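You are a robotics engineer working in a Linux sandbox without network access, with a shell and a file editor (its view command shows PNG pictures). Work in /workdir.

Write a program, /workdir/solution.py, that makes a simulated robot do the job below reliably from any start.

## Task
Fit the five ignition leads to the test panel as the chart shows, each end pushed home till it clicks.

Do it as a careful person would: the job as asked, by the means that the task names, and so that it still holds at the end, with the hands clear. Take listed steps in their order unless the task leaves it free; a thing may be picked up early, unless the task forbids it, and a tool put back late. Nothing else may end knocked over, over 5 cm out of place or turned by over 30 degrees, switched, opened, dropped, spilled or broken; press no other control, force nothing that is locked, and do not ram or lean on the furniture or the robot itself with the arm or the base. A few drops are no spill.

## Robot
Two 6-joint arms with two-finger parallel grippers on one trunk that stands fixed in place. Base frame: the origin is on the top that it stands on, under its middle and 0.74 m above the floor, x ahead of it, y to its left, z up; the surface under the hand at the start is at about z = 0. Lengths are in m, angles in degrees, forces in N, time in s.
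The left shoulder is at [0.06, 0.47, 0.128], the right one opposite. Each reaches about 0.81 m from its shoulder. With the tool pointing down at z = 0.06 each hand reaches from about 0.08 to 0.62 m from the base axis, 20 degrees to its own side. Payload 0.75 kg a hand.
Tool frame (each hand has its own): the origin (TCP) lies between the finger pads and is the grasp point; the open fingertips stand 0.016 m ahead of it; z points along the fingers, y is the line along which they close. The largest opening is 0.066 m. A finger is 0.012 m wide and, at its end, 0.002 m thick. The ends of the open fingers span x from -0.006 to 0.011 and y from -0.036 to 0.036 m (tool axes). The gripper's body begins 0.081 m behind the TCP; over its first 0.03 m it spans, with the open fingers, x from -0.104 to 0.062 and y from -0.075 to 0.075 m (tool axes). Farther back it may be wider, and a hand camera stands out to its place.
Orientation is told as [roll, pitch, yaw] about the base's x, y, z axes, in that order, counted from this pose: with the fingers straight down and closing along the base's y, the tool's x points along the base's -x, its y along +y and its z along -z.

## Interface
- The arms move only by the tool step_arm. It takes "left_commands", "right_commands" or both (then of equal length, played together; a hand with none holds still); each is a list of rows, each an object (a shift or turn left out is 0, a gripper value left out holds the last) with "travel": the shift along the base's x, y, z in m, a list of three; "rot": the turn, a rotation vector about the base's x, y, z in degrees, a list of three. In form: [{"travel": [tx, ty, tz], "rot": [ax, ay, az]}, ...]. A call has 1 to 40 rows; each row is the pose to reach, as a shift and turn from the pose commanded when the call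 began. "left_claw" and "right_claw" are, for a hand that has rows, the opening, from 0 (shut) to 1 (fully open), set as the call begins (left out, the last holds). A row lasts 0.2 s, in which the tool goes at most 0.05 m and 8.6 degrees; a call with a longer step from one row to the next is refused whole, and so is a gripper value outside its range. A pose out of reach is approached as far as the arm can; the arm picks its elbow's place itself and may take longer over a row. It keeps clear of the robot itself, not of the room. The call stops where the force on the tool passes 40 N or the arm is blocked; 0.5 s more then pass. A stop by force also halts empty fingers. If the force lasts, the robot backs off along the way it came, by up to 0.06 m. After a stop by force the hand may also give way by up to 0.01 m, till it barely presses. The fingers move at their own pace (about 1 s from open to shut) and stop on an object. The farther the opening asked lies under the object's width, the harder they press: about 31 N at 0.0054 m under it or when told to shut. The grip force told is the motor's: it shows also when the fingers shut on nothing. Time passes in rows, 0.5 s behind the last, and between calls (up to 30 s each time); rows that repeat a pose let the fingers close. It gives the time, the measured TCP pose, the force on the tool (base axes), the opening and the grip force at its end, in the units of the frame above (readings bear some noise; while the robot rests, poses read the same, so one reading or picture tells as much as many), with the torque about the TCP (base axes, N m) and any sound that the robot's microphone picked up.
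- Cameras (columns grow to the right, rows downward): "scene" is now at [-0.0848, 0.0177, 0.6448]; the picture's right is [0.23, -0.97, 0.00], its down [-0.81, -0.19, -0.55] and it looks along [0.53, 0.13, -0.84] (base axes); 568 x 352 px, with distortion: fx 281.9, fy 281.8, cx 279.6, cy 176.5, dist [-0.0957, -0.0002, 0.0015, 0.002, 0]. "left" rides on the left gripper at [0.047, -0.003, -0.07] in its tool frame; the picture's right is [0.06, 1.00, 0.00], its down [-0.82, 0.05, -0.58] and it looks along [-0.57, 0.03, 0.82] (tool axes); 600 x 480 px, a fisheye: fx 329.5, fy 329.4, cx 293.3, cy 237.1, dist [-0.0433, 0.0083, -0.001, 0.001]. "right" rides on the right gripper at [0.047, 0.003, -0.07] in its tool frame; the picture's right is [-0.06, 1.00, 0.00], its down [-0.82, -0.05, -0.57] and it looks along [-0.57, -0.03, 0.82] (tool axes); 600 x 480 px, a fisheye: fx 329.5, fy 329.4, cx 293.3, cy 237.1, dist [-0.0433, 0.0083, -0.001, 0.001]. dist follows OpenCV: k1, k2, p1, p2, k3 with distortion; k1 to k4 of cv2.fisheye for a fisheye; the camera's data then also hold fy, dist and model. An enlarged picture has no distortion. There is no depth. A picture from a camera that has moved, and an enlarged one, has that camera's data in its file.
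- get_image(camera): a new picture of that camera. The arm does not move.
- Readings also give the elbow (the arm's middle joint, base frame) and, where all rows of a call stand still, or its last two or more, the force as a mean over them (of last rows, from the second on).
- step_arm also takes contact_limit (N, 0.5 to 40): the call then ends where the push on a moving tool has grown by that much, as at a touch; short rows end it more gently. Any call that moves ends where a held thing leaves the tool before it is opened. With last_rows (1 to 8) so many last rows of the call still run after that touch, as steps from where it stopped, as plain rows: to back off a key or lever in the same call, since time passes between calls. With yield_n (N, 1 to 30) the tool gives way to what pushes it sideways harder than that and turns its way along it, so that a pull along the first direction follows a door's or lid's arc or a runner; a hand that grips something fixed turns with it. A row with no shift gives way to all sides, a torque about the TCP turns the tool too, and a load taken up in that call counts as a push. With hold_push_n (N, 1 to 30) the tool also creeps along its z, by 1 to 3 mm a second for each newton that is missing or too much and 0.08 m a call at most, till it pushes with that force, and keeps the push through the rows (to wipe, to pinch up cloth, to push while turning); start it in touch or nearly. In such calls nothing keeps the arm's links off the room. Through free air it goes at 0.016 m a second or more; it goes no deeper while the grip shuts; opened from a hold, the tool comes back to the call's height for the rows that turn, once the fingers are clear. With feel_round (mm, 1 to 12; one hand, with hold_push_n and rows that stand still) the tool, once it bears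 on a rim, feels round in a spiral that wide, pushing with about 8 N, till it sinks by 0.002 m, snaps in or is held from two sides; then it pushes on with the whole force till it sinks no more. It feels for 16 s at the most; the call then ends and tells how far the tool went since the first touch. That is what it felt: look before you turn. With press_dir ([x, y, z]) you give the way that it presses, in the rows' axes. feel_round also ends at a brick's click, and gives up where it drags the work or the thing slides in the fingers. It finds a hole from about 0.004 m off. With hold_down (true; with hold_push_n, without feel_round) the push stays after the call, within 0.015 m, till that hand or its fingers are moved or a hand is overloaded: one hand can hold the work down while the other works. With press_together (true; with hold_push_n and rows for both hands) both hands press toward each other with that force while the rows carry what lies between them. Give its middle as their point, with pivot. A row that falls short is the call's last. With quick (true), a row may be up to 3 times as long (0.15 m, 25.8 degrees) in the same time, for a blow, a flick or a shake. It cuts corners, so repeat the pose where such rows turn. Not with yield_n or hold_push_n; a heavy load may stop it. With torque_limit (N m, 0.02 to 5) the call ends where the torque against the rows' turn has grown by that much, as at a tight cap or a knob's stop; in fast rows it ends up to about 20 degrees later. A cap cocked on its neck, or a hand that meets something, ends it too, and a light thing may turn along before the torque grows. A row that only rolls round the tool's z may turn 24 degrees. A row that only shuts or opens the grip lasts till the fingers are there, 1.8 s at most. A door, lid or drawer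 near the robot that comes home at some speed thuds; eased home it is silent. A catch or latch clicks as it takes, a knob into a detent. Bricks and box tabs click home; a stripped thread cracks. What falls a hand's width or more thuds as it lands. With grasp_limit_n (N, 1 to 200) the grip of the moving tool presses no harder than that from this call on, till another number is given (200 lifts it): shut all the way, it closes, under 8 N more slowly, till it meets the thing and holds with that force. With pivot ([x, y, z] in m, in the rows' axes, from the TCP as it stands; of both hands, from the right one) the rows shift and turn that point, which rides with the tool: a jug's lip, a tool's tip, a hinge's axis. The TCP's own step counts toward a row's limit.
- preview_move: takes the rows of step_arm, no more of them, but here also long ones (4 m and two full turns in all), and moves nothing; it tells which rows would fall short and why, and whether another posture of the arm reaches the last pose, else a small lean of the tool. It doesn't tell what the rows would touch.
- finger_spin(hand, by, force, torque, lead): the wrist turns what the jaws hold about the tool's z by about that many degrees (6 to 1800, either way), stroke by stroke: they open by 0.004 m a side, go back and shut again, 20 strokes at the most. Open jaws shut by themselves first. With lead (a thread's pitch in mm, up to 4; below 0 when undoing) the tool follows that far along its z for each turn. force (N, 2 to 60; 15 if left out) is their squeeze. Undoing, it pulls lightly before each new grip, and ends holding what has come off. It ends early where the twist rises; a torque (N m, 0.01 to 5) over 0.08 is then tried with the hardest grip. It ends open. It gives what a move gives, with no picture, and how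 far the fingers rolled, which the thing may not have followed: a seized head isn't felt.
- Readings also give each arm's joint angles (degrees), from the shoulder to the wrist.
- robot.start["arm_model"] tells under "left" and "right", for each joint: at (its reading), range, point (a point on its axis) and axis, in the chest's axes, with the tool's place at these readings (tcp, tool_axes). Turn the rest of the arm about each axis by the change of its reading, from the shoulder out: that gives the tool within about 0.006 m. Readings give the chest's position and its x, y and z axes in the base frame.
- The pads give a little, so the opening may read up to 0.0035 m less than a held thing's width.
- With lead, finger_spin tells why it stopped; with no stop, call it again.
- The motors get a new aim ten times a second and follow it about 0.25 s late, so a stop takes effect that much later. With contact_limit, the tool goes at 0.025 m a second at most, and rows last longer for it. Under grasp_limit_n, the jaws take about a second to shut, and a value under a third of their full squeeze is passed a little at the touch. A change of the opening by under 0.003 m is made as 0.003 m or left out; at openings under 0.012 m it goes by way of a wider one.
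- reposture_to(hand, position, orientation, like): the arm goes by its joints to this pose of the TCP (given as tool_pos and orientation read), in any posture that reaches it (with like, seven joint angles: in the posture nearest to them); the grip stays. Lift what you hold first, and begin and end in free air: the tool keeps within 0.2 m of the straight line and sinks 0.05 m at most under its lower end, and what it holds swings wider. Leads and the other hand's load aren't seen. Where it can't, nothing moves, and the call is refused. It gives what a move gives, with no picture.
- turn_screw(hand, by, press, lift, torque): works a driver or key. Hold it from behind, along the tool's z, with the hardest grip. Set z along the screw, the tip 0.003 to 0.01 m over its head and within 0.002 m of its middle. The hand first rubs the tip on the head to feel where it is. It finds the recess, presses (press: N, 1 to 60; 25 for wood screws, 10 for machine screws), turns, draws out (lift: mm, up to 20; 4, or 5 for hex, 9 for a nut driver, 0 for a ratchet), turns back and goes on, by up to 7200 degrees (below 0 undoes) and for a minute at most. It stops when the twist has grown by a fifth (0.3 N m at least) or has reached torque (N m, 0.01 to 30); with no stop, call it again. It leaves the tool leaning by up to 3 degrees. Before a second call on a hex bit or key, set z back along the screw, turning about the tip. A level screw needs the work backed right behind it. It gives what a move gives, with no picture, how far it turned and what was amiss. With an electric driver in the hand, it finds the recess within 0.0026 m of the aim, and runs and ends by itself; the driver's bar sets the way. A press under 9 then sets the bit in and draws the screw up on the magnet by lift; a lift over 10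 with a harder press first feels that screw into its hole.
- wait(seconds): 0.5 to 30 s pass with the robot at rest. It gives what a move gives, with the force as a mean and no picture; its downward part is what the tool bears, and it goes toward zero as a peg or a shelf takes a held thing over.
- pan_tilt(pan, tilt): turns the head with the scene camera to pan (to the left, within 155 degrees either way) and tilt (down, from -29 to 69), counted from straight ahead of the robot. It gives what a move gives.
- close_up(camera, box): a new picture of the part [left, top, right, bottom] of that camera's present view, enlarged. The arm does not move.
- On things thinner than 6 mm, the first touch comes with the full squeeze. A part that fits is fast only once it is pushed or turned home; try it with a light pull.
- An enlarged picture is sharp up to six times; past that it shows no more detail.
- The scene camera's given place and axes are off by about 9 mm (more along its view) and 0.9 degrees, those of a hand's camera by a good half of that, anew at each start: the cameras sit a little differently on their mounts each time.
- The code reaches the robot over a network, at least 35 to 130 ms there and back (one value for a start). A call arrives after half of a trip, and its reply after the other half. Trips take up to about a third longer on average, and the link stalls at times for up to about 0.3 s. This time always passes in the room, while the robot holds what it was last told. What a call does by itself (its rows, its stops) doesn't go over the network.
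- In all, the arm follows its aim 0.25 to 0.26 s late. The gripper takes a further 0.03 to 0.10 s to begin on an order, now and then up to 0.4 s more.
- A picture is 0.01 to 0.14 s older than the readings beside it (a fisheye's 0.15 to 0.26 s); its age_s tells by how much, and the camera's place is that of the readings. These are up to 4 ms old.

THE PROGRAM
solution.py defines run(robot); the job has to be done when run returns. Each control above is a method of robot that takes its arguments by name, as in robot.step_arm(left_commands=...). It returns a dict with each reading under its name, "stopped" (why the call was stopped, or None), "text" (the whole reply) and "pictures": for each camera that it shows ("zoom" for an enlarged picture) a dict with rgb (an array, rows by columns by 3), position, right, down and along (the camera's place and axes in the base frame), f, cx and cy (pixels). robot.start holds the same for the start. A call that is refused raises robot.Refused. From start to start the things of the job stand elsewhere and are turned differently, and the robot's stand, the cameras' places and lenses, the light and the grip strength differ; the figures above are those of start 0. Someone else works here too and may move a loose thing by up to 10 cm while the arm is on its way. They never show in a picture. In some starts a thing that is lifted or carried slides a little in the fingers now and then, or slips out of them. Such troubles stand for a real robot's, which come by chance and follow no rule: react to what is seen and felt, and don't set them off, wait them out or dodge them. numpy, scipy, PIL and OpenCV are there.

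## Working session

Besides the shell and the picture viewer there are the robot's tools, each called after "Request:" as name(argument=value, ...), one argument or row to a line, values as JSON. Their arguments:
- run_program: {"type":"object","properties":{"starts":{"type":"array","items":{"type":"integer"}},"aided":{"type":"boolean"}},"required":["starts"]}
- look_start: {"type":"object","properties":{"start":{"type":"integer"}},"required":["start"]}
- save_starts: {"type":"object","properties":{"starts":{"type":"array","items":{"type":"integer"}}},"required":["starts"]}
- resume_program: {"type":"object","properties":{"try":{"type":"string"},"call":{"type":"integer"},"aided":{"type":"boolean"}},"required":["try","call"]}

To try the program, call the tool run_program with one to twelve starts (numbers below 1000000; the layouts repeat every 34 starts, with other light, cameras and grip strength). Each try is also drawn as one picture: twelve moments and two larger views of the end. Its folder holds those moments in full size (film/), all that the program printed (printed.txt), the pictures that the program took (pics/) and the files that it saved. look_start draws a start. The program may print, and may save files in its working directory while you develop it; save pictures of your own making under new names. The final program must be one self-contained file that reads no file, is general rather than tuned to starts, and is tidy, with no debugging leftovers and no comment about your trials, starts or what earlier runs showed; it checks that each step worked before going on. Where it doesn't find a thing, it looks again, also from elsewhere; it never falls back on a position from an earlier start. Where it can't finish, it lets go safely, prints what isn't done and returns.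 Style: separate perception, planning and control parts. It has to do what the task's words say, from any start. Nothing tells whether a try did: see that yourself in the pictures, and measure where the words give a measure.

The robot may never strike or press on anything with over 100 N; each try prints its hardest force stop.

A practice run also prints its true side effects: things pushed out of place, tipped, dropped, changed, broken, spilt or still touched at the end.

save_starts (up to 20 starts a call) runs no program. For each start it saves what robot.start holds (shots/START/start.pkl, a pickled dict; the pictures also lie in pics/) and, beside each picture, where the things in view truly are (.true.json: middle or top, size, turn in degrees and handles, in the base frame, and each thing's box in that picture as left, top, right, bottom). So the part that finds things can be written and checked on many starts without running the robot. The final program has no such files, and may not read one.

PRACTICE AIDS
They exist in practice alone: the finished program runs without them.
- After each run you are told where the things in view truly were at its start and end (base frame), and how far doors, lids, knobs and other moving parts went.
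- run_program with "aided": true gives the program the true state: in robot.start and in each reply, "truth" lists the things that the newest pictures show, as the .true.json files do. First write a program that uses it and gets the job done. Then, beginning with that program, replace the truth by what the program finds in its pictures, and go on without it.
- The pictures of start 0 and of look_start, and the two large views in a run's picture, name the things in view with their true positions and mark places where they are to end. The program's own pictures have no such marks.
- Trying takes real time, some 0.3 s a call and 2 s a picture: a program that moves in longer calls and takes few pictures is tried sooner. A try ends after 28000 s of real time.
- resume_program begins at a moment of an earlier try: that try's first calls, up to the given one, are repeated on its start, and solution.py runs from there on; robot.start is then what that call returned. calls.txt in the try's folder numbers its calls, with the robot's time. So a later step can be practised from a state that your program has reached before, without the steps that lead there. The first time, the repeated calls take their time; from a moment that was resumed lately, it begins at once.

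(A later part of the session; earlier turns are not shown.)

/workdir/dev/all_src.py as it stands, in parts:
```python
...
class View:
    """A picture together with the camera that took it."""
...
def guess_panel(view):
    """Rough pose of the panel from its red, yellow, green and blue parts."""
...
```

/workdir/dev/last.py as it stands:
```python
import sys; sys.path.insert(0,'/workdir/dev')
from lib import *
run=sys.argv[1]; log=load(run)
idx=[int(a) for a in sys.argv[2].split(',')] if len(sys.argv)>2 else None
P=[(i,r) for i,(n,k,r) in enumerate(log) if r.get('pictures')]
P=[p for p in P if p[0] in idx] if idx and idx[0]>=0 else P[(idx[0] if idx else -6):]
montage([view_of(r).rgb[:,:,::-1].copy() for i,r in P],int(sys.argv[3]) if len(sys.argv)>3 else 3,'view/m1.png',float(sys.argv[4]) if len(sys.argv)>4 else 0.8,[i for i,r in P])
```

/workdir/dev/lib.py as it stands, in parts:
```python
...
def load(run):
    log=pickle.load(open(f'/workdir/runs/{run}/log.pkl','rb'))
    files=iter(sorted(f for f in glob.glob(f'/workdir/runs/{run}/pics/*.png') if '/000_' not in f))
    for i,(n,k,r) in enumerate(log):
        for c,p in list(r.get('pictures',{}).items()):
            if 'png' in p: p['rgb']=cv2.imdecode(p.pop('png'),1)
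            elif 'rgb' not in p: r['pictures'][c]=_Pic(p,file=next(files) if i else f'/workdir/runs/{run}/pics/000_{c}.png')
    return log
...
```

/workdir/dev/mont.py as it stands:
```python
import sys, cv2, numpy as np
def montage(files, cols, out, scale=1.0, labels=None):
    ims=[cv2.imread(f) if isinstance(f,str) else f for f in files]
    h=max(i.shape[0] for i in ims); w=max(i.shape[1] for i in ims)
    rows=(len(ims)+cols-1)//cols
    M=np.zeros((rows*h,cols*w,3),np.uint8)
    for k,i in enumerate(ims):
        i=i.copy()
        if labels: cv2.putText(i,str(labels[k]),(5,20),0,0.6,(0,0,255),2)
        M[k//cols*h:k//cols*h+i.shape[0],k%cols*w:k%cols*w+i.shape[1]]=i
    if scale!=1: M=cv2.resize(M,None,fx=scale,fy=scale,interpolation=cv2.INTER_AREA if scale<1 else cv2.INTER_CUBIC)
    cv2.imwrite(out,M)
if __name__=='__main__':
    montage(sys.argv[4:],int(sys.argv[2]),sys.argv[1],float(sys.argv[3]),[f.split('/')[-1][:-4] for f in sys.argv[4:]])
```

View /workdir/view/m1.png

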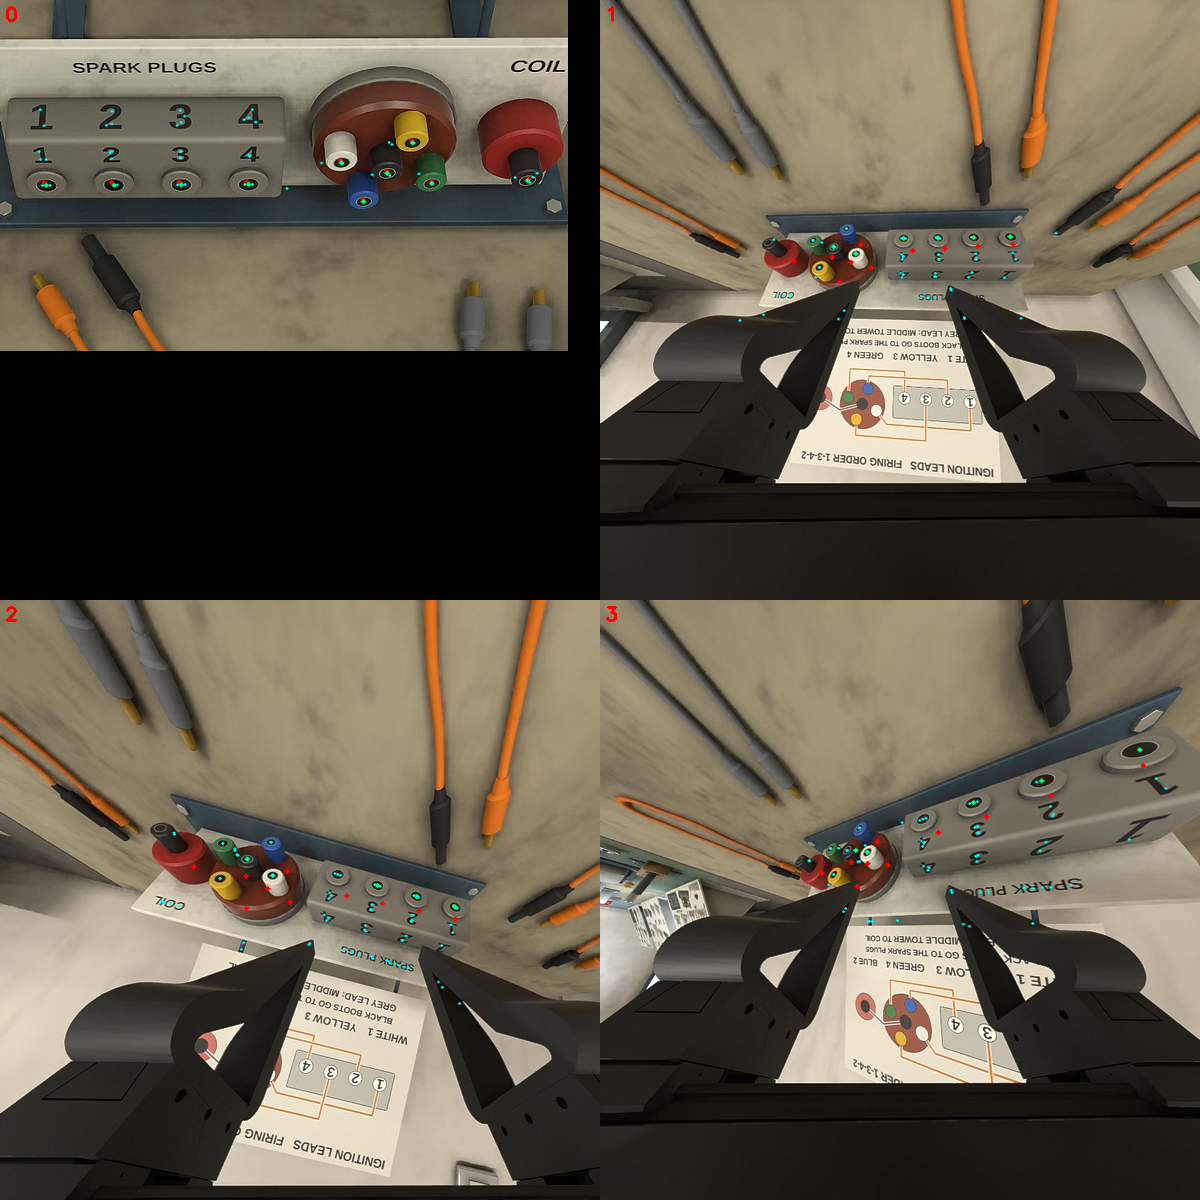

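```bash
cd /workdir && sed -n 95,119p runs/022_start7/notes.txt | cut -c1-200; cat > dev/calls.py <<'E'
import sys,pickle; import numpy as np
np.set_printoptions(precision=1,suppress=True,linewidth=220)
run,a,b=sys.argv[1],int(sys.argv[2]),int(sys.argv[3])
log=pickle.load(open(f'/workdir/runs/{run}/log.pkl','rb'))
for i in range(a,min(b+1,len(log))):
    n,k,r=log[i]
    if n!='step_arm': print(i,n,k); continue
    h='left' if 'left_commands' in k else 'right'
    c=k[h+'_commands']
    print(i,h,len(c),'cmd',np.array(c[-1]['travel'])*1000,np.array(c[-1]['rot']),k.get(h+'_claw') and round(k.get(h+'_claw')*66),'pos',np.array(r[h+'_tool_pos'])*1000,r[h+'_orientation'],'F',r[h+'_wrist_force'],'o',r[h+'_opening'],r.get('heard',''),(r['stopped'] or '')[:60])
E
python dev/calls.py 022_start7 160 174; python dev/last.py 022_start7 159,160,163,165,176,179 3 0.7
```

```text
[136]   down [-1.2 -1.3 -0.3] [-4.  -1.6 10.3]
[139]     rating 0.67 0.97
[139]   held 0.0136 [-1.4 -0.1  0.4] [ 0.1 -0.2  0.2]
[142]     rating 0.66 0.93
[142]   held 0.0136 [-0.2 -0.   0.1] [ 0.  -0.3  0. ]
[142]   sighted ['coil'] [0.3 0.1 0. ]
[142]   fit coil 0 0.0 0 0
[144]    set [-2.7  0.3 -0.5] [-0.1  0.3] [-2.9 -4.4  0.4] 
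[145]    wiggle 4 [ 4.  -0.3  0.2] [0.2 0.1] [-3.8 -1.3 -1.2] 
[146]    push 10 [ 9.3 -0.  -0.2] [-0.1  0.3] [-12.8  -4.1  -1.9] 
[147]    push 10 [10.5  0.2 -0.3] [-0.1 -0. ] [-19.4  -9.4   3.6] 
[148]    push 14 [14.8 -0.1 -0.2] [-0.1  0. ] [-20.9  -6.5  -0.1] snap
[151]    off [ 0.1  0.6 -4.2]
[155] survey 0 4 plugs [3, 2] []
[159] survey 1 6 plugs [7, 28] [24.1]
[159] right grey middle [-11.6   9.8   7.5] 24 SHIFT 7.3
[161]     rating 0.52 0.71
[161]   lying [-6.4 -0.2  1.5] 0 [ 286.  -136.9    9. ]
[163]     rating 0.7 0.73
[163]   lying [ 2.2  0.4 -0.2] 0 [ 288.2 -136.5    8.8]
[165]     rating 0.49 0.59
[165]   lying [-1.7 -0.9 -0.1] -1 [ 286.5 -137.3    8.7]
[165]   grip 36 0 0.064 0.02 [10.8  4.9 -1.6] 1.11
[168]   down [3.5 0.9 3.6] [ 2.9 -0.6 11.3]
[174] SETBACK the right arm was stopped in row 12 (right hand): the force on the tool passed its limit at 40 N (the readings are from after the stop); the commanded pose is now the measured one
160 right 20 cmd [  35.    41.9 -152.9] [ 11.2 -43.9  26.1] 32 pos [ 235.3 -141.4   63.4] [0.3, -37.0, 25.2] F [-0.2, 0.7, 1.8] o 0.032  
161 close_up {'camera': 'right', 'box': [130, 14, 430, 314]}
162 right 5 cmd [28.9 13.3  8.9] [-2.4  5.2 -0.4] None pos [ 254.8 -126.5   67.8] [0.2, -30.3, 26.1] F [-6.3, -4.1, -0.4] o 0.032  
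163 close_up {'camera': 'right', 'box': [114, 0, 414, 289]}
164 right 3 cmd [ 7.6 -7.8  2.5] [ 2.5 -4.  -0.4] None pos [ 258.1 -128.9   63.7] [0.9, -33.9, 25.5] F [-5.9, 7.2, -2.5] o 0.0309  
165 close_up {'camera': 'right', 'box': [121, 0, 421, 287]}
166 right 3 cmd [ -6.5 -11.2 -26.8] [-4.2  4.1 -1.3] 20 pos [ 265.3 -144.7   48.7] [-1.3, -30.4, 24.8] F [-1.7, -0.3, 3.2] o 0.0201  
167 right 2 cmd [-12.9  15.4   1. ] [1.9 1.1 0.8] None pos [ 257.1 -136.    48.1] [0.4, -29.8, 23.8] F [-1.4, -3.6, 3.6] o 0.0201  
168 right 5 cmd [ -5.   -6.  -27.5] [-1.2  0.3  0.8] None pos [ 255.4 -135.8   28.6] [0.9, -30.1, 24.0] F [2.9, -0.6, 11.3] o 0.0197  
169 right 1 cmd [0. 0. 0.] [0. 0. 0.] 0.0 pos [ 254.9 -135.3   27.8] [1.1, -30.0, 24.1] F [2.4, -0.6, 10.3] o 0.0044  
170 right 7 cmd [12.4  7.9 52.4] [ 0.5 -0.5 -0.2] None pos [ 249.6 -128.6   59.6] [-0.6, -28.3, 26.6] F [-3.3, 2.7, -7.3] o 0.0044  
171 right 29 cmd [ -51.2 -145.9  -19.9] [  1.1  -9.1 -55.6] None pos [ 241.1 -175.6  114.4] [-3.0, -29.8, 9.9] F [6.5, 4.4, -7.8] o 0.0048  stopped in row 12 (right hand): the force on the tool passed
172 right 2 cmd [0. 0. 0.] [0. 0. 0.] None pos [ 240.4 -174.6  111.9] [-3.1, -29.6, 10.1] F [3.9, 2.1, -4.8] o 0.0044  
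173 right 22 cmd [-40.1 -90.9 -66. ] [  3.2  -8.3 -37.5] None pos [ 247.5 -175.9  120.6] [-6.0, -28.0, 11.0] F [3.5, 2.2, -7.2] o 0.0048  stopped in row 4 (right hand): the force on the tool passed 
174 right 1 cmd [0. 0. 0.] [0. 0. 0.] 30 pos [ 247.3 -175.6  119. ] [-6.0, -27.9, 10.6] F [-1.0, -2.3, -1.5] o 0.0296  
```

View /workdir/view/m1.png

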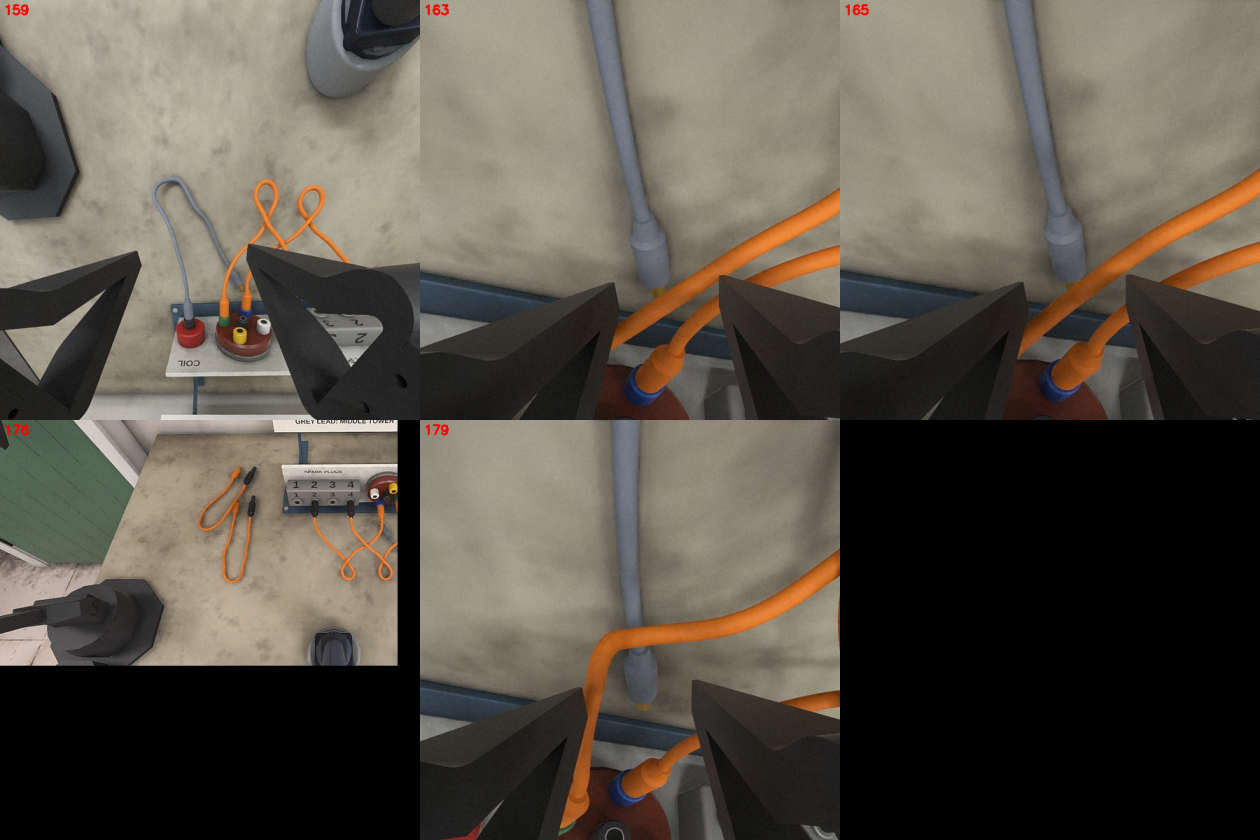

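```bash
cd /workdir && for r in 022_start0 022_start16 022_start7 021_start4; do echo $r; grep -E "panel|\] (left|right) (boot|orange|grey)" runs/$r/notes.txt | cut -c1-90 | uniq -f 2 -w 30; done; ls runs/022_start7/film | head -20
```

```text
022_start0
[5] panel [ 435.2 -111.5    0. ] 0.7542 10
[31] left boot 2 [-76.7 248.    8.5] 37  0.0
[58] left orange blue [-85.3 317.4   7.5] 57  0.4
[85] right orange green [ 132.3 -309.5    7.5] -16  0.0
[109] right boot 4 [-101.5 -242.6    8.5] -63  0.0
[136] right grey coil [-59.1 -51.9   7.5] -3  0.0
[159] right grey middle [  16.2 -129.1    7.5] -3  4.8
[184] left boot 1 [-37.6 366.8   8.5] 4  0.0
[208] left orange white [-93.4 364.1   7.5] 59  0.3
[236] left boot 3 [  1.5 491.1   8.5] -19  0.3
[266] left orange yellow [-110.2  309.3    7.5] 68  0.6
022_start16
[5] panel [ 421.6 -126.8    0. ] -0.0226 9
[31] left boot 2 [-66.2 247.7   8.5] 30  0.0
[57] left orange blue [-85.3 316.8   7.5] 55  0.5
[85] right orange green [ -32.1 -285.8    7.5] 17  0.1
[108] right boot 4 [ -79.1 -237.8    8.5] -57  0.0
[133] right grey coil [-94.8 -29.5   7.5] 25  0.0
[156] right grey middle [  17.4 -103.4    7.5] 4 SHIFT 6.3
[171] right grey middle [-130.4 -221.3    7.5] -72  0.0
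[194] left boot 1 [151.3 374.8   8.5] -1  0.0
[220] left orange white [-37.7 338.6   7.5] 39  0.3
[247] left boot 3 [137.5 460.7   8.5] -15  0.5
[277] left orange yellow [-112.1  323.     7.5] 69  0.7
022_start7
[5] panel [ 328.5 -135.3    0. ] -0.1591 10
[31] left boot 2 [ -7.8 218.4   8.5] -11  0.0
[56] left orange blue [-18.  273.3   7.5] 28  0.3
[83] right orange green [  53.1 -276.     7.5] 29  0.1
[106] right boot 4 [   1.1 -239.1    8.5] -37  1.4
[132] right grey coil [ 143.4 -209.5    7.5] 0  0.2
[159] right grey middle [-11.6   9.8   7.5] 24 SHIFT 7.3
[177] right grey middle [-17.5  11.1   7.5] 29 SHIFT 10.8
[195] right grey middle [-11.9   0.4   7.5] 22  4.0
[204] right grey middle [-12.7  -0.1   7.5] 21  7.4
[211] right grey middle [-12.8  -0.1   7.5] 21  11.4
[224] right grey middle [-12.    0.6   7.5] 21 SHIFT 13.5
[237] right grey middle [-13.5   1.6   7.5] 21  18.5
[249] right grey middle [-9.6  3.8  7.5] 20 SHIFT 22.3
[264] right grey middle [ -90.2 -202.8    7.5] -59  0.0
[289] left boot 1 [ 69.9 335.    8.5] 0  0.0
[314] left orange white [-64.3 352.9   7.5] 48  0.1
[339] left boot 3 [167.6 341.6   8.5] -16  0.0
[370] left orange yellow [-110.8  295.4    7.5] 66  0.4
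021_start4
[5] panel [382.4 -77.6   0. ] 0.3806 10
[31] left boot 2 [-52.3 299.7   8.5] 23
[56] left orange blue [-85.9 345.5   7.5] 59
[80] right orange green [ -23.6 -286.9    7.5] -36
[103] right boot 4 [ -96.1 -238.2    8.5] -57
[133] right grey coil [ -95.  -119.6    7.5] -13
[155] right grey middle [ -47.7 -215.6    7.5] -41
[177] left boot 1 [ 61.3 316.1   8.5] -2
[204] left orange white [-33.5 331.7   7.5] 37
[228] left boot 3 [ 46.9 481.9   8.5] -11
[253] left orange yellow [-92.3 315.1   7.5] 63
00_0s.png
01_24s.png
02_69s.png
03_94s.png
04_124s.png
05_178s.png
06_224s.png
07_323s.png
08_409s.png
09_506s.png
10_694s.png
11_762s.png
```

View /workdir/runs/022_start7/film.png

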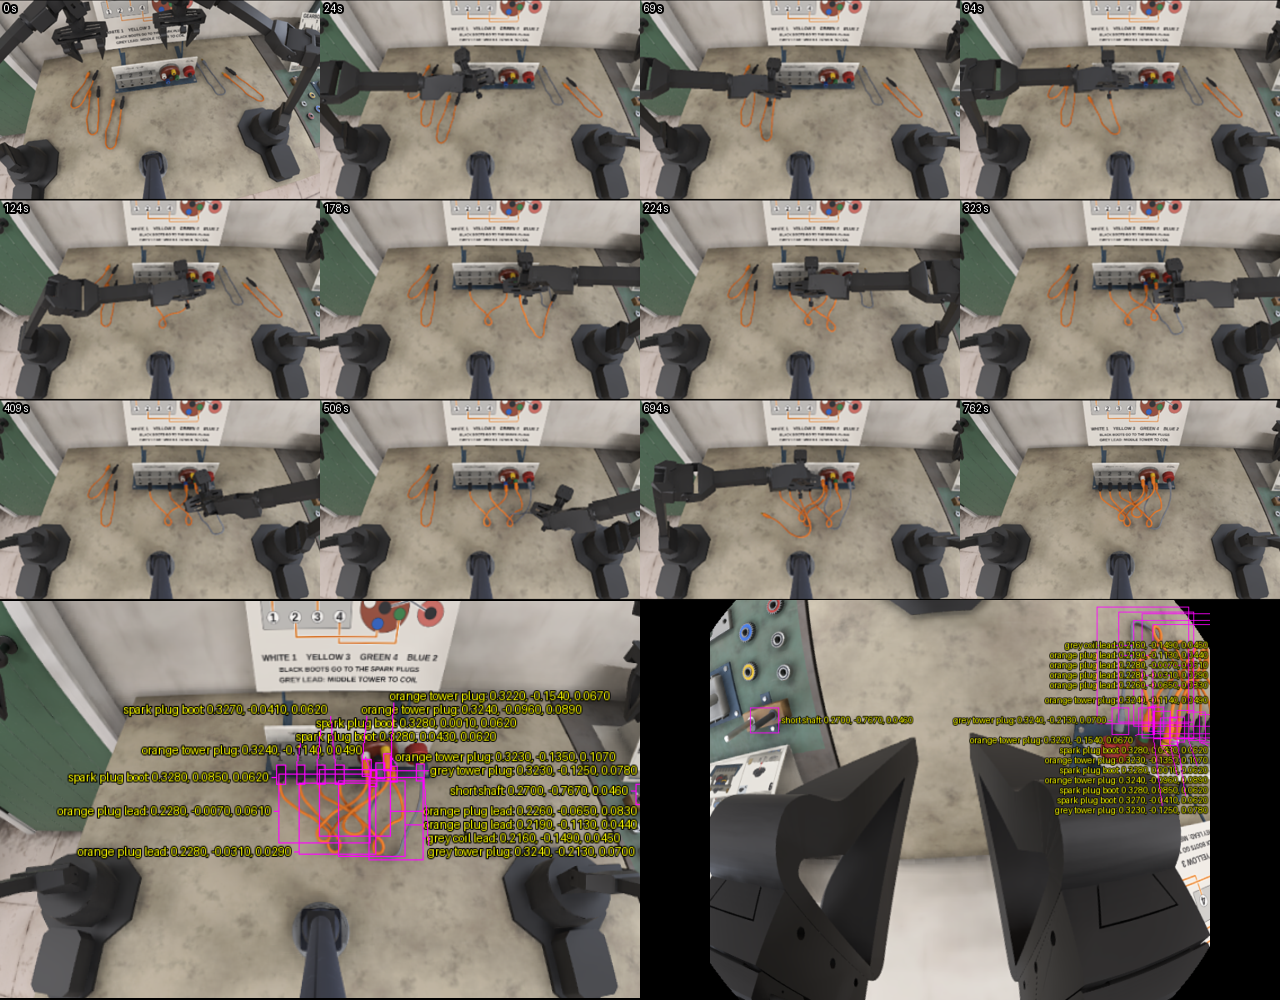

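```bash
cd /workdir && ls shots | head -40 | tr '\n' ' '; ls shots/0 shots/0/pics; cat > dev/lay.py <<'E'
import sys; sys.path.insert(0,'/workdir/dev')
from lib import *
for s in range(34):
    st=pickle.load(open(f'/workdir/shots/{s}/start.pkl','rb'))
    T=json.load(open(glob.glob(f'/workdir/shots/{s}/pics/*scene.true.json')[0]))
    T=T if isinstance(T,list) else T.get('things',T)
    v=View(st['pictures']['scene']); p=guess_panel(v).p
    rows=[]
    for t in T:
        if 'plug' in t['name'] and 'lead' not in t['name']:
            m=np.array(t['middle'])-p; rows.append((round(m[1]*1000),round(m[0]*1000),t['name'][0]))
    rows.sort(reverse=True)
    print(s,(p[:2]*1000).round(),' '.join(f'{k}({x},{y})' for y,x,k in rows))
E
python dev/lay.py
```

```text
0 1 10 11 12 13 14 15 16 17 18 19 2 20 21 22 23 24 25 26 27 28 29 3 30 31 32 33 4 5 6 7 8 9 shots/0:
pics
start.pkl

shots/0/pics:
000_left.json
000_left.png
000_left.true.json
000_right.json
000_right.png
000_right.true.json
000_scene.json
000_scene.png
000_scene.true.jsonTraceback (most recent call last):
  File "/workdir/dev/lay.py", line 11, in <module>
    m=np.array(t['middle'])-p; rows.append((round(m[1]*1000),round(m[0]*1000),t['name'][0]))
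               ~^^^^^^^^^^
KeyError: 'middle'
```

```bash
cd /workdir && head -c 600 shots/0/pics/000_scene.true.json
```

```text
{"time_s": 0.0, "things": [{"name": "orange plug lead", "centre": [0.218, 0.046, 0.003], "corners": [[0.148, 0.005, 0.003], [0.159, -0.016, 0.003], [0.299, 0.082, 0.009], [0.279, 0.12, 0.008]], "top_z": 0.009, "box": [269, 185, 315, 246]}, {"name": "orange tower plug", "centre": [0.3, 0.136, 0.008], "size": [0.015, 0.015, 0.042], "yaw": -52.0, "tilt": 90, "foot_top_z": [0.0, 0.015], "box": [260, 174, 271, 190]}, {"name": "spark plug boot", "centre": [0.326, 0.103, 0.009], "size": [0.017, 0.017, 0.058], "yaw": -52.0, "tilt": 90, "foot_top_z": [0.0, 0.017], "box": [273, 166, 286, 186]}, {"name":
```

```bash
cd /workdir && sed -i "s/t\['middle'\]/t['centre']/" dev/lay.py && python dev/lay.py; cat src/d_leads.py
```

```text
0 [ 430. -110.] o(-13,523) s(-29,485) o(-72,391) s(-71,349) o(-130,246) s(-104,213) g(-84,-65) g(-87,-107) o(105,-316) s(94,-356)
1 [ 433. -128.] o(-93,497) s(-90,455) o(126,454) s(130,412) o(-31,253) s(-21,213) g(-100,-144) o(85,-150) g(-118,-183) s(99,-190)
2 [361. -23.] o(91,409) s(104,370) o(-12,320) o(103,303) s(109,267) s(-40,253) g(6,-182) o(153,-191) g(21,-221) s(136,-229)
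3 [ 352. -119.] o(79,506) s(90,465) o(5,361) s(2,319) o(-67,204) s(-46,168) g(-78,-66) g(-84,-108) o(44,-259) s(55,-300)
4 [388. -80.] o(17,532) s(6,492) o(22,361) o(-109,325) s(19,321) s(-92,291) g(-126,-109) g(-137,-149) o(-52,-267) s(-77,-301)
5 [ 442. -116.] o(7,500) s(19,460) o(99,430) s(77,396) o(-105,245) s(-107,203) g(-67,-96) g(-92,-130) o(-39,-291) s(-43,-333)
6 [442. -29.] o(102,407) s(95,365) o(-109,321) o(48,320) s(66,282) s(-95,281) g(84,-172) g(93,-213) o(15,-293) s(42,-326)
7 [ 322. -137.] o(159,404) o(44,389) s(146,364) s(44,347) o(-24,277) s(-33,236) g(132,-151) g(142,-192) o(41,-272) s(63,-308)
8 [412. -89.] o(36,528) s(44,486) o(-28,419) s(-21,378) o(-159,266) s(-147,226) g(-108,-58) g(-105,-100) o(67,-207) s(87,-244)
9 [ 322. -116.] o(125,415) s(104,379) o(50,316) s(39,275) o(-75,186) s(-83,145) g(-79,-96) g(-81,-138) o(90,-271) s(92,-313)
10 [ 433. -128.] o(27,503) s(3,468) o(115,436) s(103,396) o(-56,272) s(-61,230) g(-39,-109) g(-60,-147) s(117,-180) o(105,-217)
11 [391. -77.] o(109,466) s(117,425) o(-76,404) s(-81,362) o(-149,302) s(-125,267) g(-133,-169) g(-118,-209) o(144,-265) s(128,-304)
12 [ 322. -125.] o(-62,412) o(28,396) s(-70,357) s(36,354) o(145,348) s(140,306) g(85,-174) g(90,-196) s(70,-322) o(58,-349)
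13 [ 328. -140.] o(97,504) s(72,470) o(-8,444) s(-3,376) o(42,327) s(14,293) g(-98,-44) g(-122,-79) o(139,-242) s(153,-281)
14 [439.  22.] o(-58,443) s(-55,401) o(37,351) s(15,316) o(-127,218) s(-131,176) g(-86,-77) g(-101,-116) o(60,-212) s(54,-253)
15 [439. -20.] o(133,477) s(139,435) s(17,344) o(1,325) o(-77,265) s(-89,224) g(-29,-69) g(-50,-105) o(93,-211) s(82,-251)
16 [ 424. -128.] o(123,510) s(110,470) o(123,420) s(121,378) o(-112,269) s(-90,233) g(-110,-36) g(-91,-73) o(-48,-287) s(-34,-327)
17 [ 424. -119.] o(-123,501) s(-101,465) o(82,445) s(82,403) o(-29,308) s(-5,274) g(-23,-134) g(-15,-175) o(-67,-291) s(-43,-325)
18 [391. -92.] o(103,490) s(126,426) o(121,368) s(118,331) o(-67,247) s(-51,208) g(63,-129) g(68,-171) o(-55,-237) s(-66,-277)
19 [ 430. -140.] o(-4,542) s(-6,503) o(107,462) s(99,420) o(84,377) s(85,335) g(-114,-87) g(-133,-125) o(105,-152) s(112,-193)
20 [436.  28.] o(4,467) s(27,432) o(110,382) s(86,348) o(-42,271) s(-41,229) g(20,-164) g(2,-202) o(9,-259) s(11,-301)
21 [418. -11.] o(142,425) s(131,388) o(54,347) s(37,300) o(-82,223) s(-69,183) g(-23,-52) g(-17,-93) o(25,-265) s(17,-306)
22 [430. -20.] o(44,538) s(27,500) o(88,344) s(87,302) o(-95,293) s(-83,253) g(33,-185) g(11,-221) o(38,-287) s(55,-325)
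23 [ 421. -122.] o(-46,468) o(126,461) s(-55,448) s(111,422) o(133,320) s(141,279) g(138,-177) g(128,-218) o(113,-294) s(114,-336)
24 [ 322. -119.] o(113,393) o(17,390) s(136,357) s(42,356) o(-105,288) s(-129,253) g(-98,-156) g(-114,-195) o(95,-303) s(69,-336)
25 [427.  31.] o(-6,497) s(-1,455) o(26,408) s(53,375) o(154,315) s(130,281) g(-10,-43) g(-16,-85) o(45,-288) s(48,-330)
26 [343. -80.] o(126,423) s(106,386) o(10,330) o(-86,293) s(25,290) s(-69,266) g(10,-152) g(2,-193) o(77,-241) s(68,-282)
27 [361. -29.] o(134,526) s(151,488) o(33,436) s(81,379) o(92,318) s(66,268) g(135,-168) g(148,-208) o(-67,-262) s(-90,-298)
28 [ 334. -125.] o(-35,544) s(-14,509) o(100,423) s(119,386) o(33,321) s(16,284) g(113,-177) g(109,-229) o(9,-237) s(-12,-276)
29 [ 337. -107.] o(28,424) o(-110,389) s(35,383) s(-122,350) o(12,308) s(-5,271) g(14,-165) g(-8,-200) o(46,-282) s(59,-322)
30 [ 436. -122.] o(-24,525) s(-34,485) o(95,444) s(113,406) o(-46,334) s(-53,292) g(-43,-172) g(-23,-209) o(-54,-272) s(-32,-308)
31 [424.  22.] o(85,554) s(74,514) o(25,379) s(49,344) o(143,328) s(126,289) g(-29,-159) o(116,-174) g(-48,-197) s(132,-213)
32 [382. -68.] o(74,501) s(50,466) o(126,413) s(125,371) o(-34,273) s(-54,236) g(-80,-103) g(-95,-142) o(20,-307) s(10,-347)
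33 [451. -38.] o(77,472) s(81,436) o(-70,408) s(-68,391) o(60,360) s(51,319) g(-120,-107) g(-97,-143) o(99,-196) s(91,-237)
# ======================================================================================
# Perception: plugs and cables
# ======================================================================================

CABLE_OF = {"boot": "orange", "orange": "orange", "grey": "grey"}
UNTRACED = 28.0
NOSE_OF = {"boot": "nose", "orange": "brass", "grey": "brass"}


def bench_colour(pixels):
    """The commonest colour among the lighter of these pixels."""
    pixels = pixels.reshape(-1, 3)[::7]
    light = pixels.sum(1)
    return np.median(pixels[light > 0.55 * np.percentile(light, 80)], 0)


def materials(rgb, bench):
    """Soft masks of what the leads are made of, by colour relative to the bench."""
    r, g, b = np.moveaxis(np.log((rgb + 4) / (bench + 4)).astype(np.float32), -1, 0)
    red, yellow, light = r - g, g - b, (r + g + b) / 3
    warm, paint = ramp(red + yellow, 0.3, 0.7), ramp(-red, 0.17, 0.25)
    return {"orange": warm * ramp(red, 0.22, 0.4),
            "brass": ramp(yellow, 0.18, 0.36) * ramp(yellow - 2 * red, -0.08, 0.08),
            "boot": ramp(-light, 0.55, 0.9) * (1 - warm) * (1 - paint),
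            "nose": ramp(-light, 0.35, 0.65) * (1 - warm) * (1 - paint),
            "grey": ramp(-red - yellow, 0.11, 0.23) * (1 - paint) * ramp(light, -0.9, -0.65)}


def fill_hulls(mask, view, solids):
    """Paint the picture of each solid, given by its corners, into the mask."""
    for corners in solids:
        pixels = np.clip(view.project(np.reshape(corners, (-1, 3))), -8000, 8000)
        cv2.fillConvexPoly(mask, cv2.convexHull(np.round(pixels * 16).astype(np.int32)), 1, shift=4)
    return mask


def blank(view):
    return np.zeros(view.size[::-1], np.uint8)


def plug_hull(plug, extra=0.0):
    ball = BALL * (plug.shape.radius + extra)
    return np.r_[plug.at(plug.shape.nose) + ball, plug.rear + ball]


def finger_mask(view, tool, opening):
    corners = np.stack([finger_corners(opening, z) for z in (16 * MM, -32 * MM)], 1)
    return fill_hulls(blank(view), view, tool.apply(corners))


class Silhouette:
    """Points on the outline of a plug in one picture, with their outward normals there."""

    def __init__(self, view, plug, hidden):
        depths, radii = plug.shape.profile.T
        eye = view.pose.p - plug.tip
        eye_depth = -eye @ plug.axis
        toward = eye + eye_depth * plug.axis
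        distance = norm(toward)
        toward = toward / distance

        def surface(depth, radius, angle):
            depth, radius, angle = (a[:, None] for a in np.broadcast_arrays(depth, radius, angle))
            return plug.at(depth) + radius * (np.cos(angle) * toward + np.sin(angle) * np.cross(plug.axis, toward))

        circle = np.linspace(-np.pi, np.pi, 40, endpoint=False)
        rings = [surface(depth, radius, circle) for depth, radius in zip(depths, radii)]
        self.mask = fill_hulls(blank(view), view, zip(rings, rings[1:]))
        points, tangents, places = [], [], []
        for k in range(len(depths) - 2):
            points.append(rings[k])
            tangents.append(unit(np.cross(plug.axis, rings[k] - plug.at(depths[k]))))
            places.append(np.full(len(circle), depths[k]))
            length = depths[k + 1] - depths[k]
            slope = (radii[k + 1] - radii[k]) / max(length, 1e-9)
            graze = (radii[k] - slope * (depths[k] - eye_depth)) / distance
            if length > 1.5 * MM and abs(graze) < 1:
                along = np.arange(0.5 * MM, length, MM)
                for angle in (np.arccos(graze), -np.arccos(graze)):
                    line = surface(depths[k] + along, radii[k] + slope * along, angle)
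                    points.append(line)
                    tangents.append(np.tile(unit(line[-1] - line[0]), (len(line), 1)))
                    places.append(depths[k] + along)
        points, places = np.concatenate(points), np.concatenate(places)
        pixels, normals = normals_of(view, points, np.concatenate(tangents))
        ahead, behind = sample(self.mask.astype(np.float32), [pixels + 1.8 * normals, pixels - 1.8 * normals])
        normals[ahead > behind] *= -1
        keep = (np.minimum(ahead, behind) < 0.15) & (np.maximum(ahead, behind) > 0.85) & view.shows(pixels, 4)
        keep &= ~sample(hidden, [pixels, pixels + 4 * normals]).any(0)
        self.points, self.normals, self.on_nose = points[keep], normals[keep], places[keep] < plug.shape.nose
        self.pivot = plug.middle

    def moved(self, shift, spin):
        return (self.points - self.pivot) @ turn(spin).T + self.pivot + shift


class PlugFinder:
    """Fits the outline of a plug to one picture, of which the hidden part tells nothing."""

    def __init__(self, view, hidden):
        self.view, self.hidden = view, hidden
        self.image = blur(view.rgb, 0.6)
        self.masks = materials(self.image, bench_colour(self.image[hidden == 0]))

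    def search(self, plug, shifts, spins, bias=0.0):
        """For each spin the shift at which the outline best encloses the plug's colour: (score, plug), best first."""
        gap = 1.2 * MM * self.view.pixels_per_metre(plug.middle)
        layers = blur(np.dstack([self.masks[plug.kind], self.masks[NOSE_OF[plug.kind]], 1 - self.hidden]), gap / 2)
        colours = blur(self.image, gap / 2)
        found = []
        for spin in spins:
            turned = plug.moved(0.0, spin)
            outline = Silhouette(self.view, turned, blank(self.view))
            if len(outline.points) < 30:
                continue
            pixels = self.view.project(outline.points[None] + shifts[:, None])
            sides = pixels - gap * outline.normals, pixels + gap * outline.normals
            inner, outer = (sample(layers, side) for side in sides)
            step = np.abs(sample(colours, sides[0]) - sample(colours, sides[1])).max(2)
            contrast = np.where(outline.on_nose, (inner - outer)[..., 1], (inner - outer)[..., 0])
            lengthwise = unit(np.diff(self.view.project([turned.tip, turned.rear]), axis=0)[0])
            weights = (1 + 2 * np.abs(outline.normals @ lengthwise)) * inner[..., 2] * outer[..., 2]
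            scores = np.sum(weights * (0.7 * contrast + 0.3 * ramp(step, 5, 35)), 1) / (weights.sum(1) + 40)
            scores -= bias * np.linalg.norm(shifts, axis=1)
            found.append((scores.max(), turned.moved(shifts[scores.argmax()], np.zeros(3))))
        return sorted(found, key=lambda pair: -pair[0]) or [(0.0, plug)]

    def refine(self, plug, doubts):
        """The share of the outline that fits the edges, and the plug so fitted; doubts(plug) adds what else is known."""
        scale = self.view.pixels_per_metre(plug.middle) * MM
        share = 0.0
        for reach in (1.2, 0.8, 0.5, 0.3):
            reach = max(round(2 * reach * scale) / 2, 2)
            outline = Silhouette(self.view, plug, self.hidden)
            if len(outline.points) < 30:
                return 0.0, plug
            edges, strength = nearest_edges(self.image, self.view.project(outline.points), outline.normals, reach)

            def misses(x):
                return np.sum((self.view.project(outline.moved(x[:3], x[3:])) - edges) * outline.normals, 1)

            x = solve(lambda x: np.r_[robust(misses(x), reach / 4) * np.minimum(strength / 15, 1),
                                      doubts(plug.moved(x[:3], x[3:])), x[3:] @ plug.axis * 100], np.zeros(6))
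            share = np.sum((np.abs(misses(x)) < 0.8) & (strength > 5)) / max(len(edges), 60)
            plug = plug.moved(x[:3], x[3:])
        return share, plug

    def best(self, plugs, doubts, unlikely=lambda plug: 0.0):
        """Of these rough places the one that fits best once it is refined, or None if none fits well."""
        rated = []
        for share, plug in (self.refine(plug, doubts) for plug in plugs):
            score = self.search(plug, np.zeros((1, 3)), np.zeros((1, 3)))[0][0]
            rated.append((score + share - unlikely(plug), score, share, plug))
        _, score, share, plug = max(rated, key=lambda entry: entry[0])
        note('    rating', round(score, 2), round(share, 2))  # DEV
        return plug if score > 0.3 and share > 0.55 else None

    def lying(self, guess, slack):
        """The plug on the bench near the guess, or None."""
        across, sight = unit(np.cross(Z_AXIS, guess.axis)), unit(guess.middle - self.view.pose.p)
        wide = grid((guess.axis, slack, 2 * MM), (across, slack, 2 * MM))
        fine = grid((guess.axis, 2 * MM, MM), (across, MM, MM), (sight, 12 * MM, 3 * MM))
        rough = [self.search(way, wide, grid((Z_AXIS, 0.3, 0.1)), bias=0.1 / slack)[0][1]
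                 for way in (guess, guess.moved(0.0, np.pi * Z_AXIS))]
        return self.best([self.search(plug, fine, grid((Z_AXIS, 0.05, 0.05), (across, 0.15, 0.15)))[0][1] for plug in rough],
                         lambda plug: [plug.axis[2] / 0.08])

    def held(self, guess):
        """The plug between the fingers, or None; the view and the plugs are in the tool frame."""
        found = self.search(guess, grid((X_AXIS, 12 * MM, MM), (Z_AXIS, 9 * MM, 1.5 * MM)), grid((Y_AXIS, 0.42, 0.07)), 4)
        return self.best([guess] + [plug for _, plug in found[:3]],
                         lambda plug: [plug.middle[1] / (0.3 * MM), plug.axis[1] / 0.01],
                         lambda plug: norm(plug.axis - guess.axis) + 10 * norm(plug.middle - guess.middle))

    def shows(self, plug):
        """Whether a plug is at this very place."""
        return self.search(plug, grid((plug.axis, 2 * MM, MM)), np.zeros((1, 3)))[0][0] > 0.24

    def clutter(self, points):
        """How much of a cable or plug is seen at these points."""
        taken = np.minimum(self.masks["orange"] + self.masks["grey"] + self.masks["boot"], 1) * (1 - self.hidden)
        return sample(taken, self.view.project(points)[None])


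class BenchMap:
    """The bench from above at the height of the plugs, with a soft mask for each material."""

    LEVEL, CELL, STEP = 7 * MM, MM, 5 * MM
    LOW, HIGH = np.array([-0.06, -0.62]), np.array([0.68, 0.68])

    def __init__(self, pictures):
        """Each picture is a view with the mask of what hides the bench in it; the first to show a spot counts."""
        x, y = np.meshgrid(*(np.arange(a, b, self.CELL) for a, b in zip(self.LOW, self.HIGH)), indexing="ij")
        places = np.stack([x, y, 0 * x + self.LEVEL], -1).astype(np.float32)
        self.seen = np.zeros(x.shape, bool)
        self.masks = {name: np.zeros(x.shape, np.float32) for name in ("orange", "brass", "boot", "nose", "grey")}
        for view, hidden in pictures:
            pixels = view.project(places)
            fresh = view.shows(pixels) & ~self.seen & (sample(hidden, pixels) == 0)
            fresh &= view.pose.local(places)[..., 2] > 0.05
            if fresh.sum() < 1000:
                continue
            rgb = sample(blur(view.rgb, 0.6), pixels)[fresh]
            for name, mask in materials(rgb, bench_colour(rgb)).items():
                self.masks[name][fresh] = mask
            self.seen |= fresh
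        self.masks["unseen"] = 1 - self.seen.astype(np.float32)
        taken = sum(self.masks[name] for name in ("orange", "boot", "grey")) > 0.6
        taken = cv2.morphologyEx(taken.astype(np.uint8), cv2.MORPH_OPEN, np.ones((3, 3), np.uint8))
        self.masks["room"] = cv2.distanceTransform(1 - taken, cv2.DIST_L2, 3) * self.CELL

    def cells(self, points):
        return ((np.asarray(points)[..., :2] - self.LOW) / self.CELL)[..., ::-1]

    def at(self, name, points):
        """A mask's values under an array of points."""
        cells = self.cells(points)
        count = cells.size // 2
        rows = np.resize(cells, (count // 1024 + 1, 1024, 2))
        return sample(self.masks[name], rows).ravel()[:count].reshape(cells.shape[:-1])

    def clutter(self, points):
        """How much of a cable or plug lies at these points."""
        return ramp(-self.at("room", points), -2 * MM, 0)

    def shadow(self, plug, pictures):
        """Where a plug that is up in a socket appears on the map."""
        views = [view for view, _ in pictures if view.shows(view.project(plug.at(plug.shape.length + 15 * MM)))]
        view = (views or [pictures[-1][0]])[0]
        tip, rear = view.on_level(view.project([plug.tip, plug.rear]), self.LEVEL)
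        return Plug(plug.kind, rear + unit(tip - rear) * plug.shape.length, unit(tip - rear))

    def plug_scores(self, kind, middles, yaws):
        """How much a plug of this kind at each middle and yaw looks like what the map shows."""
        s = SHAPES[kind]
        along = np.c_[np.cos(yaws), np.sin(yaws)]
        across = along[:, ::-1] * [-1, 1]

        def share(name, first, last, *sides):
            back = np.linspace(first, last, 4) - (s.nose + s.shoulder) / 2
            offsets = np.stack([side * across - d * along for d in back for side in sides], 1)
            return self.at(name, middles[:, None, None] + offsets[None]).mean(-1)

        nose_name, wide = NOSE_OF[kind], s.radius + 5 * MM
        body = share(kind, s.nose + 4 * MM, s.shoulder - 2 * MM, -5 * MM, 0, 5 * MM)
        nose = share(nose_name, 2 * MM, s.nose - 5 * MM, 0)
        tail = np.minimum(share(kind, s.shoulder, s.length - 2 * MM, 0),
                          share(CABLE_OF[kind], s.length + 3 * MM, s.length + 12 * MM, 0) + 0.3)
        flanks = share(kind, s.nose + 2 * MM, s.shoulder - 2 * MM, -wide, wide)
        waist = share(kind, s.shoulder + 7 * MM, s.length + 8 * MM, -8 * MM, 8 * MM)
        beyond = (share(nose_name, -9 * MM, -4 * MM, 0) + share(kind, 0, 6 * MM, -wide + 3 * MM, wide - 3 * MM)) / 2
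        return body * (0.25 + 0.4 * nose + 0.35 * tail) - 0.25 * flanks - 0.2 * waist - 0.3 * beyond

    def plugs(self):
        found = []
        for kind in SHAPES:
            thick = cv2.erode((self.masks[kind] > 0.4).astype(np.uint8), np.ones((7, 7), np.uint8))
            middles = np.argwhere(thick[::2, ::2]) * 2 * self.CELL + self.LOW
            coarse = np.radians(np.arange(0, 360, 10))
            if not len(middles):
                continue
            middles = middles[::len(middles) // 4000 + 1]
            scores = self.plug_scores(kind, middles, coarse)
            while scores.max() > 0.45:
                i, j = np.unravel_index(scores.argmax(), scores.shape)
                near = middles[i] + grid((X_AXIS[:2], 2 * MM, MM), (Y_AXIS[:2], 2 * MM, MM))
                yaws = coarse[j] + np.radians(np.arange(-10, 11, 2))
                fine = self.plug_scores(kind, near, yaws)
                weights = np.exp((fine - fine.max()) / 0.02)
                middle = np.r_[weights.sum(1) @ near / weights.sum(), SHAPES[kind].radius]
                axis = heading(np.degrees(weights.sum(0) @ yaws / weights.sum()))
                plug = Plug(kind, middle + axis * (SHAPES[kind].nose + SHAPES[kind].shoulder) / 2, axis)
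                if fine.max() > 0.55:
                    found.append((fine.max(), plug))
                offset = middles - middle[:2]
                scores[(np.abs(offset @ axis[:2]) < 30 * MM) & (np.abs(offset @ [-axis[1], axis[0]]) < 10 * MM)] = 0
        return [plug for _, plug in sorted(found, key=lambda pair: -pair[0])]

    def follow(self, plug, length):
        """Likely courses of the cable that leaves a plug: per step their ends, directions, costs and parents."""
        step, bends = self.STEP, np.radians([0, -7, 7, -15, 15, -27, 27])
        places, yaws, costs = plug.rear[None, :2], np.radians([yaw_of(-plug.axis)]), np.zeros(1)
        levels = [(places, yaws, costs, np.zeros(1, int))]
        while len(levels) * step < length:
            parents = np.repeat(np.arange(len(yaws)), len(bends))
            bend = np.tile(bends, len(yaws))
            yaws = yaws[parents] + bend
            along = np.c_[np.cos(yaws), np.sin(yaws)]
            places = places[parents] + step * along
            side = 1.5 * MM * along[:, ::-1] * [-1, 1]
            probes = np.stack([places + side, places - side, places - along * step / 2])
            cover = sum(self.at(name, probes) for name in {"boot", "grey", "orange", "unseen"})
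            support = np.maximum(self.at(CABLE_OF[plug.kind], probes), 0.75 * np.minimum(cover, 1))
            costs = costs[parents] + (1 - support.mean(0)) + 1.5 * bend ** 2
            order = np.argsort(costs)
            keys = np.c_[np.round(places / (2.5 * MM)), np.round(yaws / 0.2)][order] @ [1e7, 1e3, 1]
            keep = order[np.sort(np.unique(keys, return_index=True)[1])[:700]]
            keep = keep[costs[keep] < costs[keep[0]] + 9]
            places, yaws, costs = places[keep], yaws[keep], costs[keep]
            levels.append((places, yaws, costs, parents[keep]))
        return levels

    @staticmethod
    def course(levels, level, index):
        points = []
        for places, _, _, parents in levels[level::-1]:
            points.append(places[index])
            index = parents[index]
        return np.array(points[::-1])

    def link(self, first, second, spare):
        """The cheapest way to join two traces into one cable that looks longer by some steps: cost and course."""
        half = round(CABLE_LENGTH / 2 / self.STEP)
        places, yaws, costs, _ = first[half]
        meetings = []
        for level in range(half - 12, half + 8 + 2 * spare):
            others, other_yaws, other_costs, _ = second[level]
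            gaps = cdist(places, others)
            m, n = np.nonzero(gaps < 10 * MM)
            total = (costs[m] + other_costs[n] + (gaps[m, n] / (4 * MM)) ** 2
                     + 6 * (1 + np.cos(yaws[m] - other_yaws[n])) + ((level - half - spare) / (5 + spare)) ** 2)
            meetings += [(total[k], m[k], level, n[k]) for k in np.argsort(total)[:1]]
        if not meetings:
            return np.inf, np.empty((0, 2))
        cost, m, level, n = min(meetings)
        return cost, np.r_[self.course(first, half, m), self.course(second, level, n)[-2::-1]]

    def leads(self, plugs, raised):
        """Every pair of plugs that could be the ends of one lead. The raised ones are up in their sockets."""
        ends = plugs + raised
        traces = [self.follow(end, CABLE_LENGTH / 2 + 0.11) for end in ends]
        leads = []
        for (a, first), (b, second) in itertools.combinations(zip(ends, traces), 2):
            matching = {a.kind, b.kind} in ({"boot", "orange"}, {"grey"})
            if matching and a in plugs and norm(a.rear - b.rear) < CABLE_LENGTH + 0.06:
                cost, cable = self.link(first, second, 6 * (b in raised))
                leads.append(Lead((a, b), cable, min(cost, UNTRACED)))
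        return leads


@dataclass(frozen=True, eq=False)
class Lead:
    ends: tuple
    cable: np.ndarray
    cost: float


def same_place(a, b):
    return a.kind == b.kind and norm(a.tip - b.tip) + norm(a.rear - b.rear) < 14 * MM


def best_pairing(leads):
    """The leads without a common end that explain the plugs best, and how well."""
    if not leads:
        return 0.0, []
    end = leads[0].ends[0]
    options = [best_pairing([lead for lead in leads if end not in lead.ends])]
    for lead in leads:
        if end in lead.ends:
            gain, rest = best_pairing([other for other in leads if not set(other.ends) & set(lead.ends)])
            options.append((gain + UNTRACED + 3 - lead.cost, [lead] + rest))
    return max(options, key=lambda option: option[0])
```

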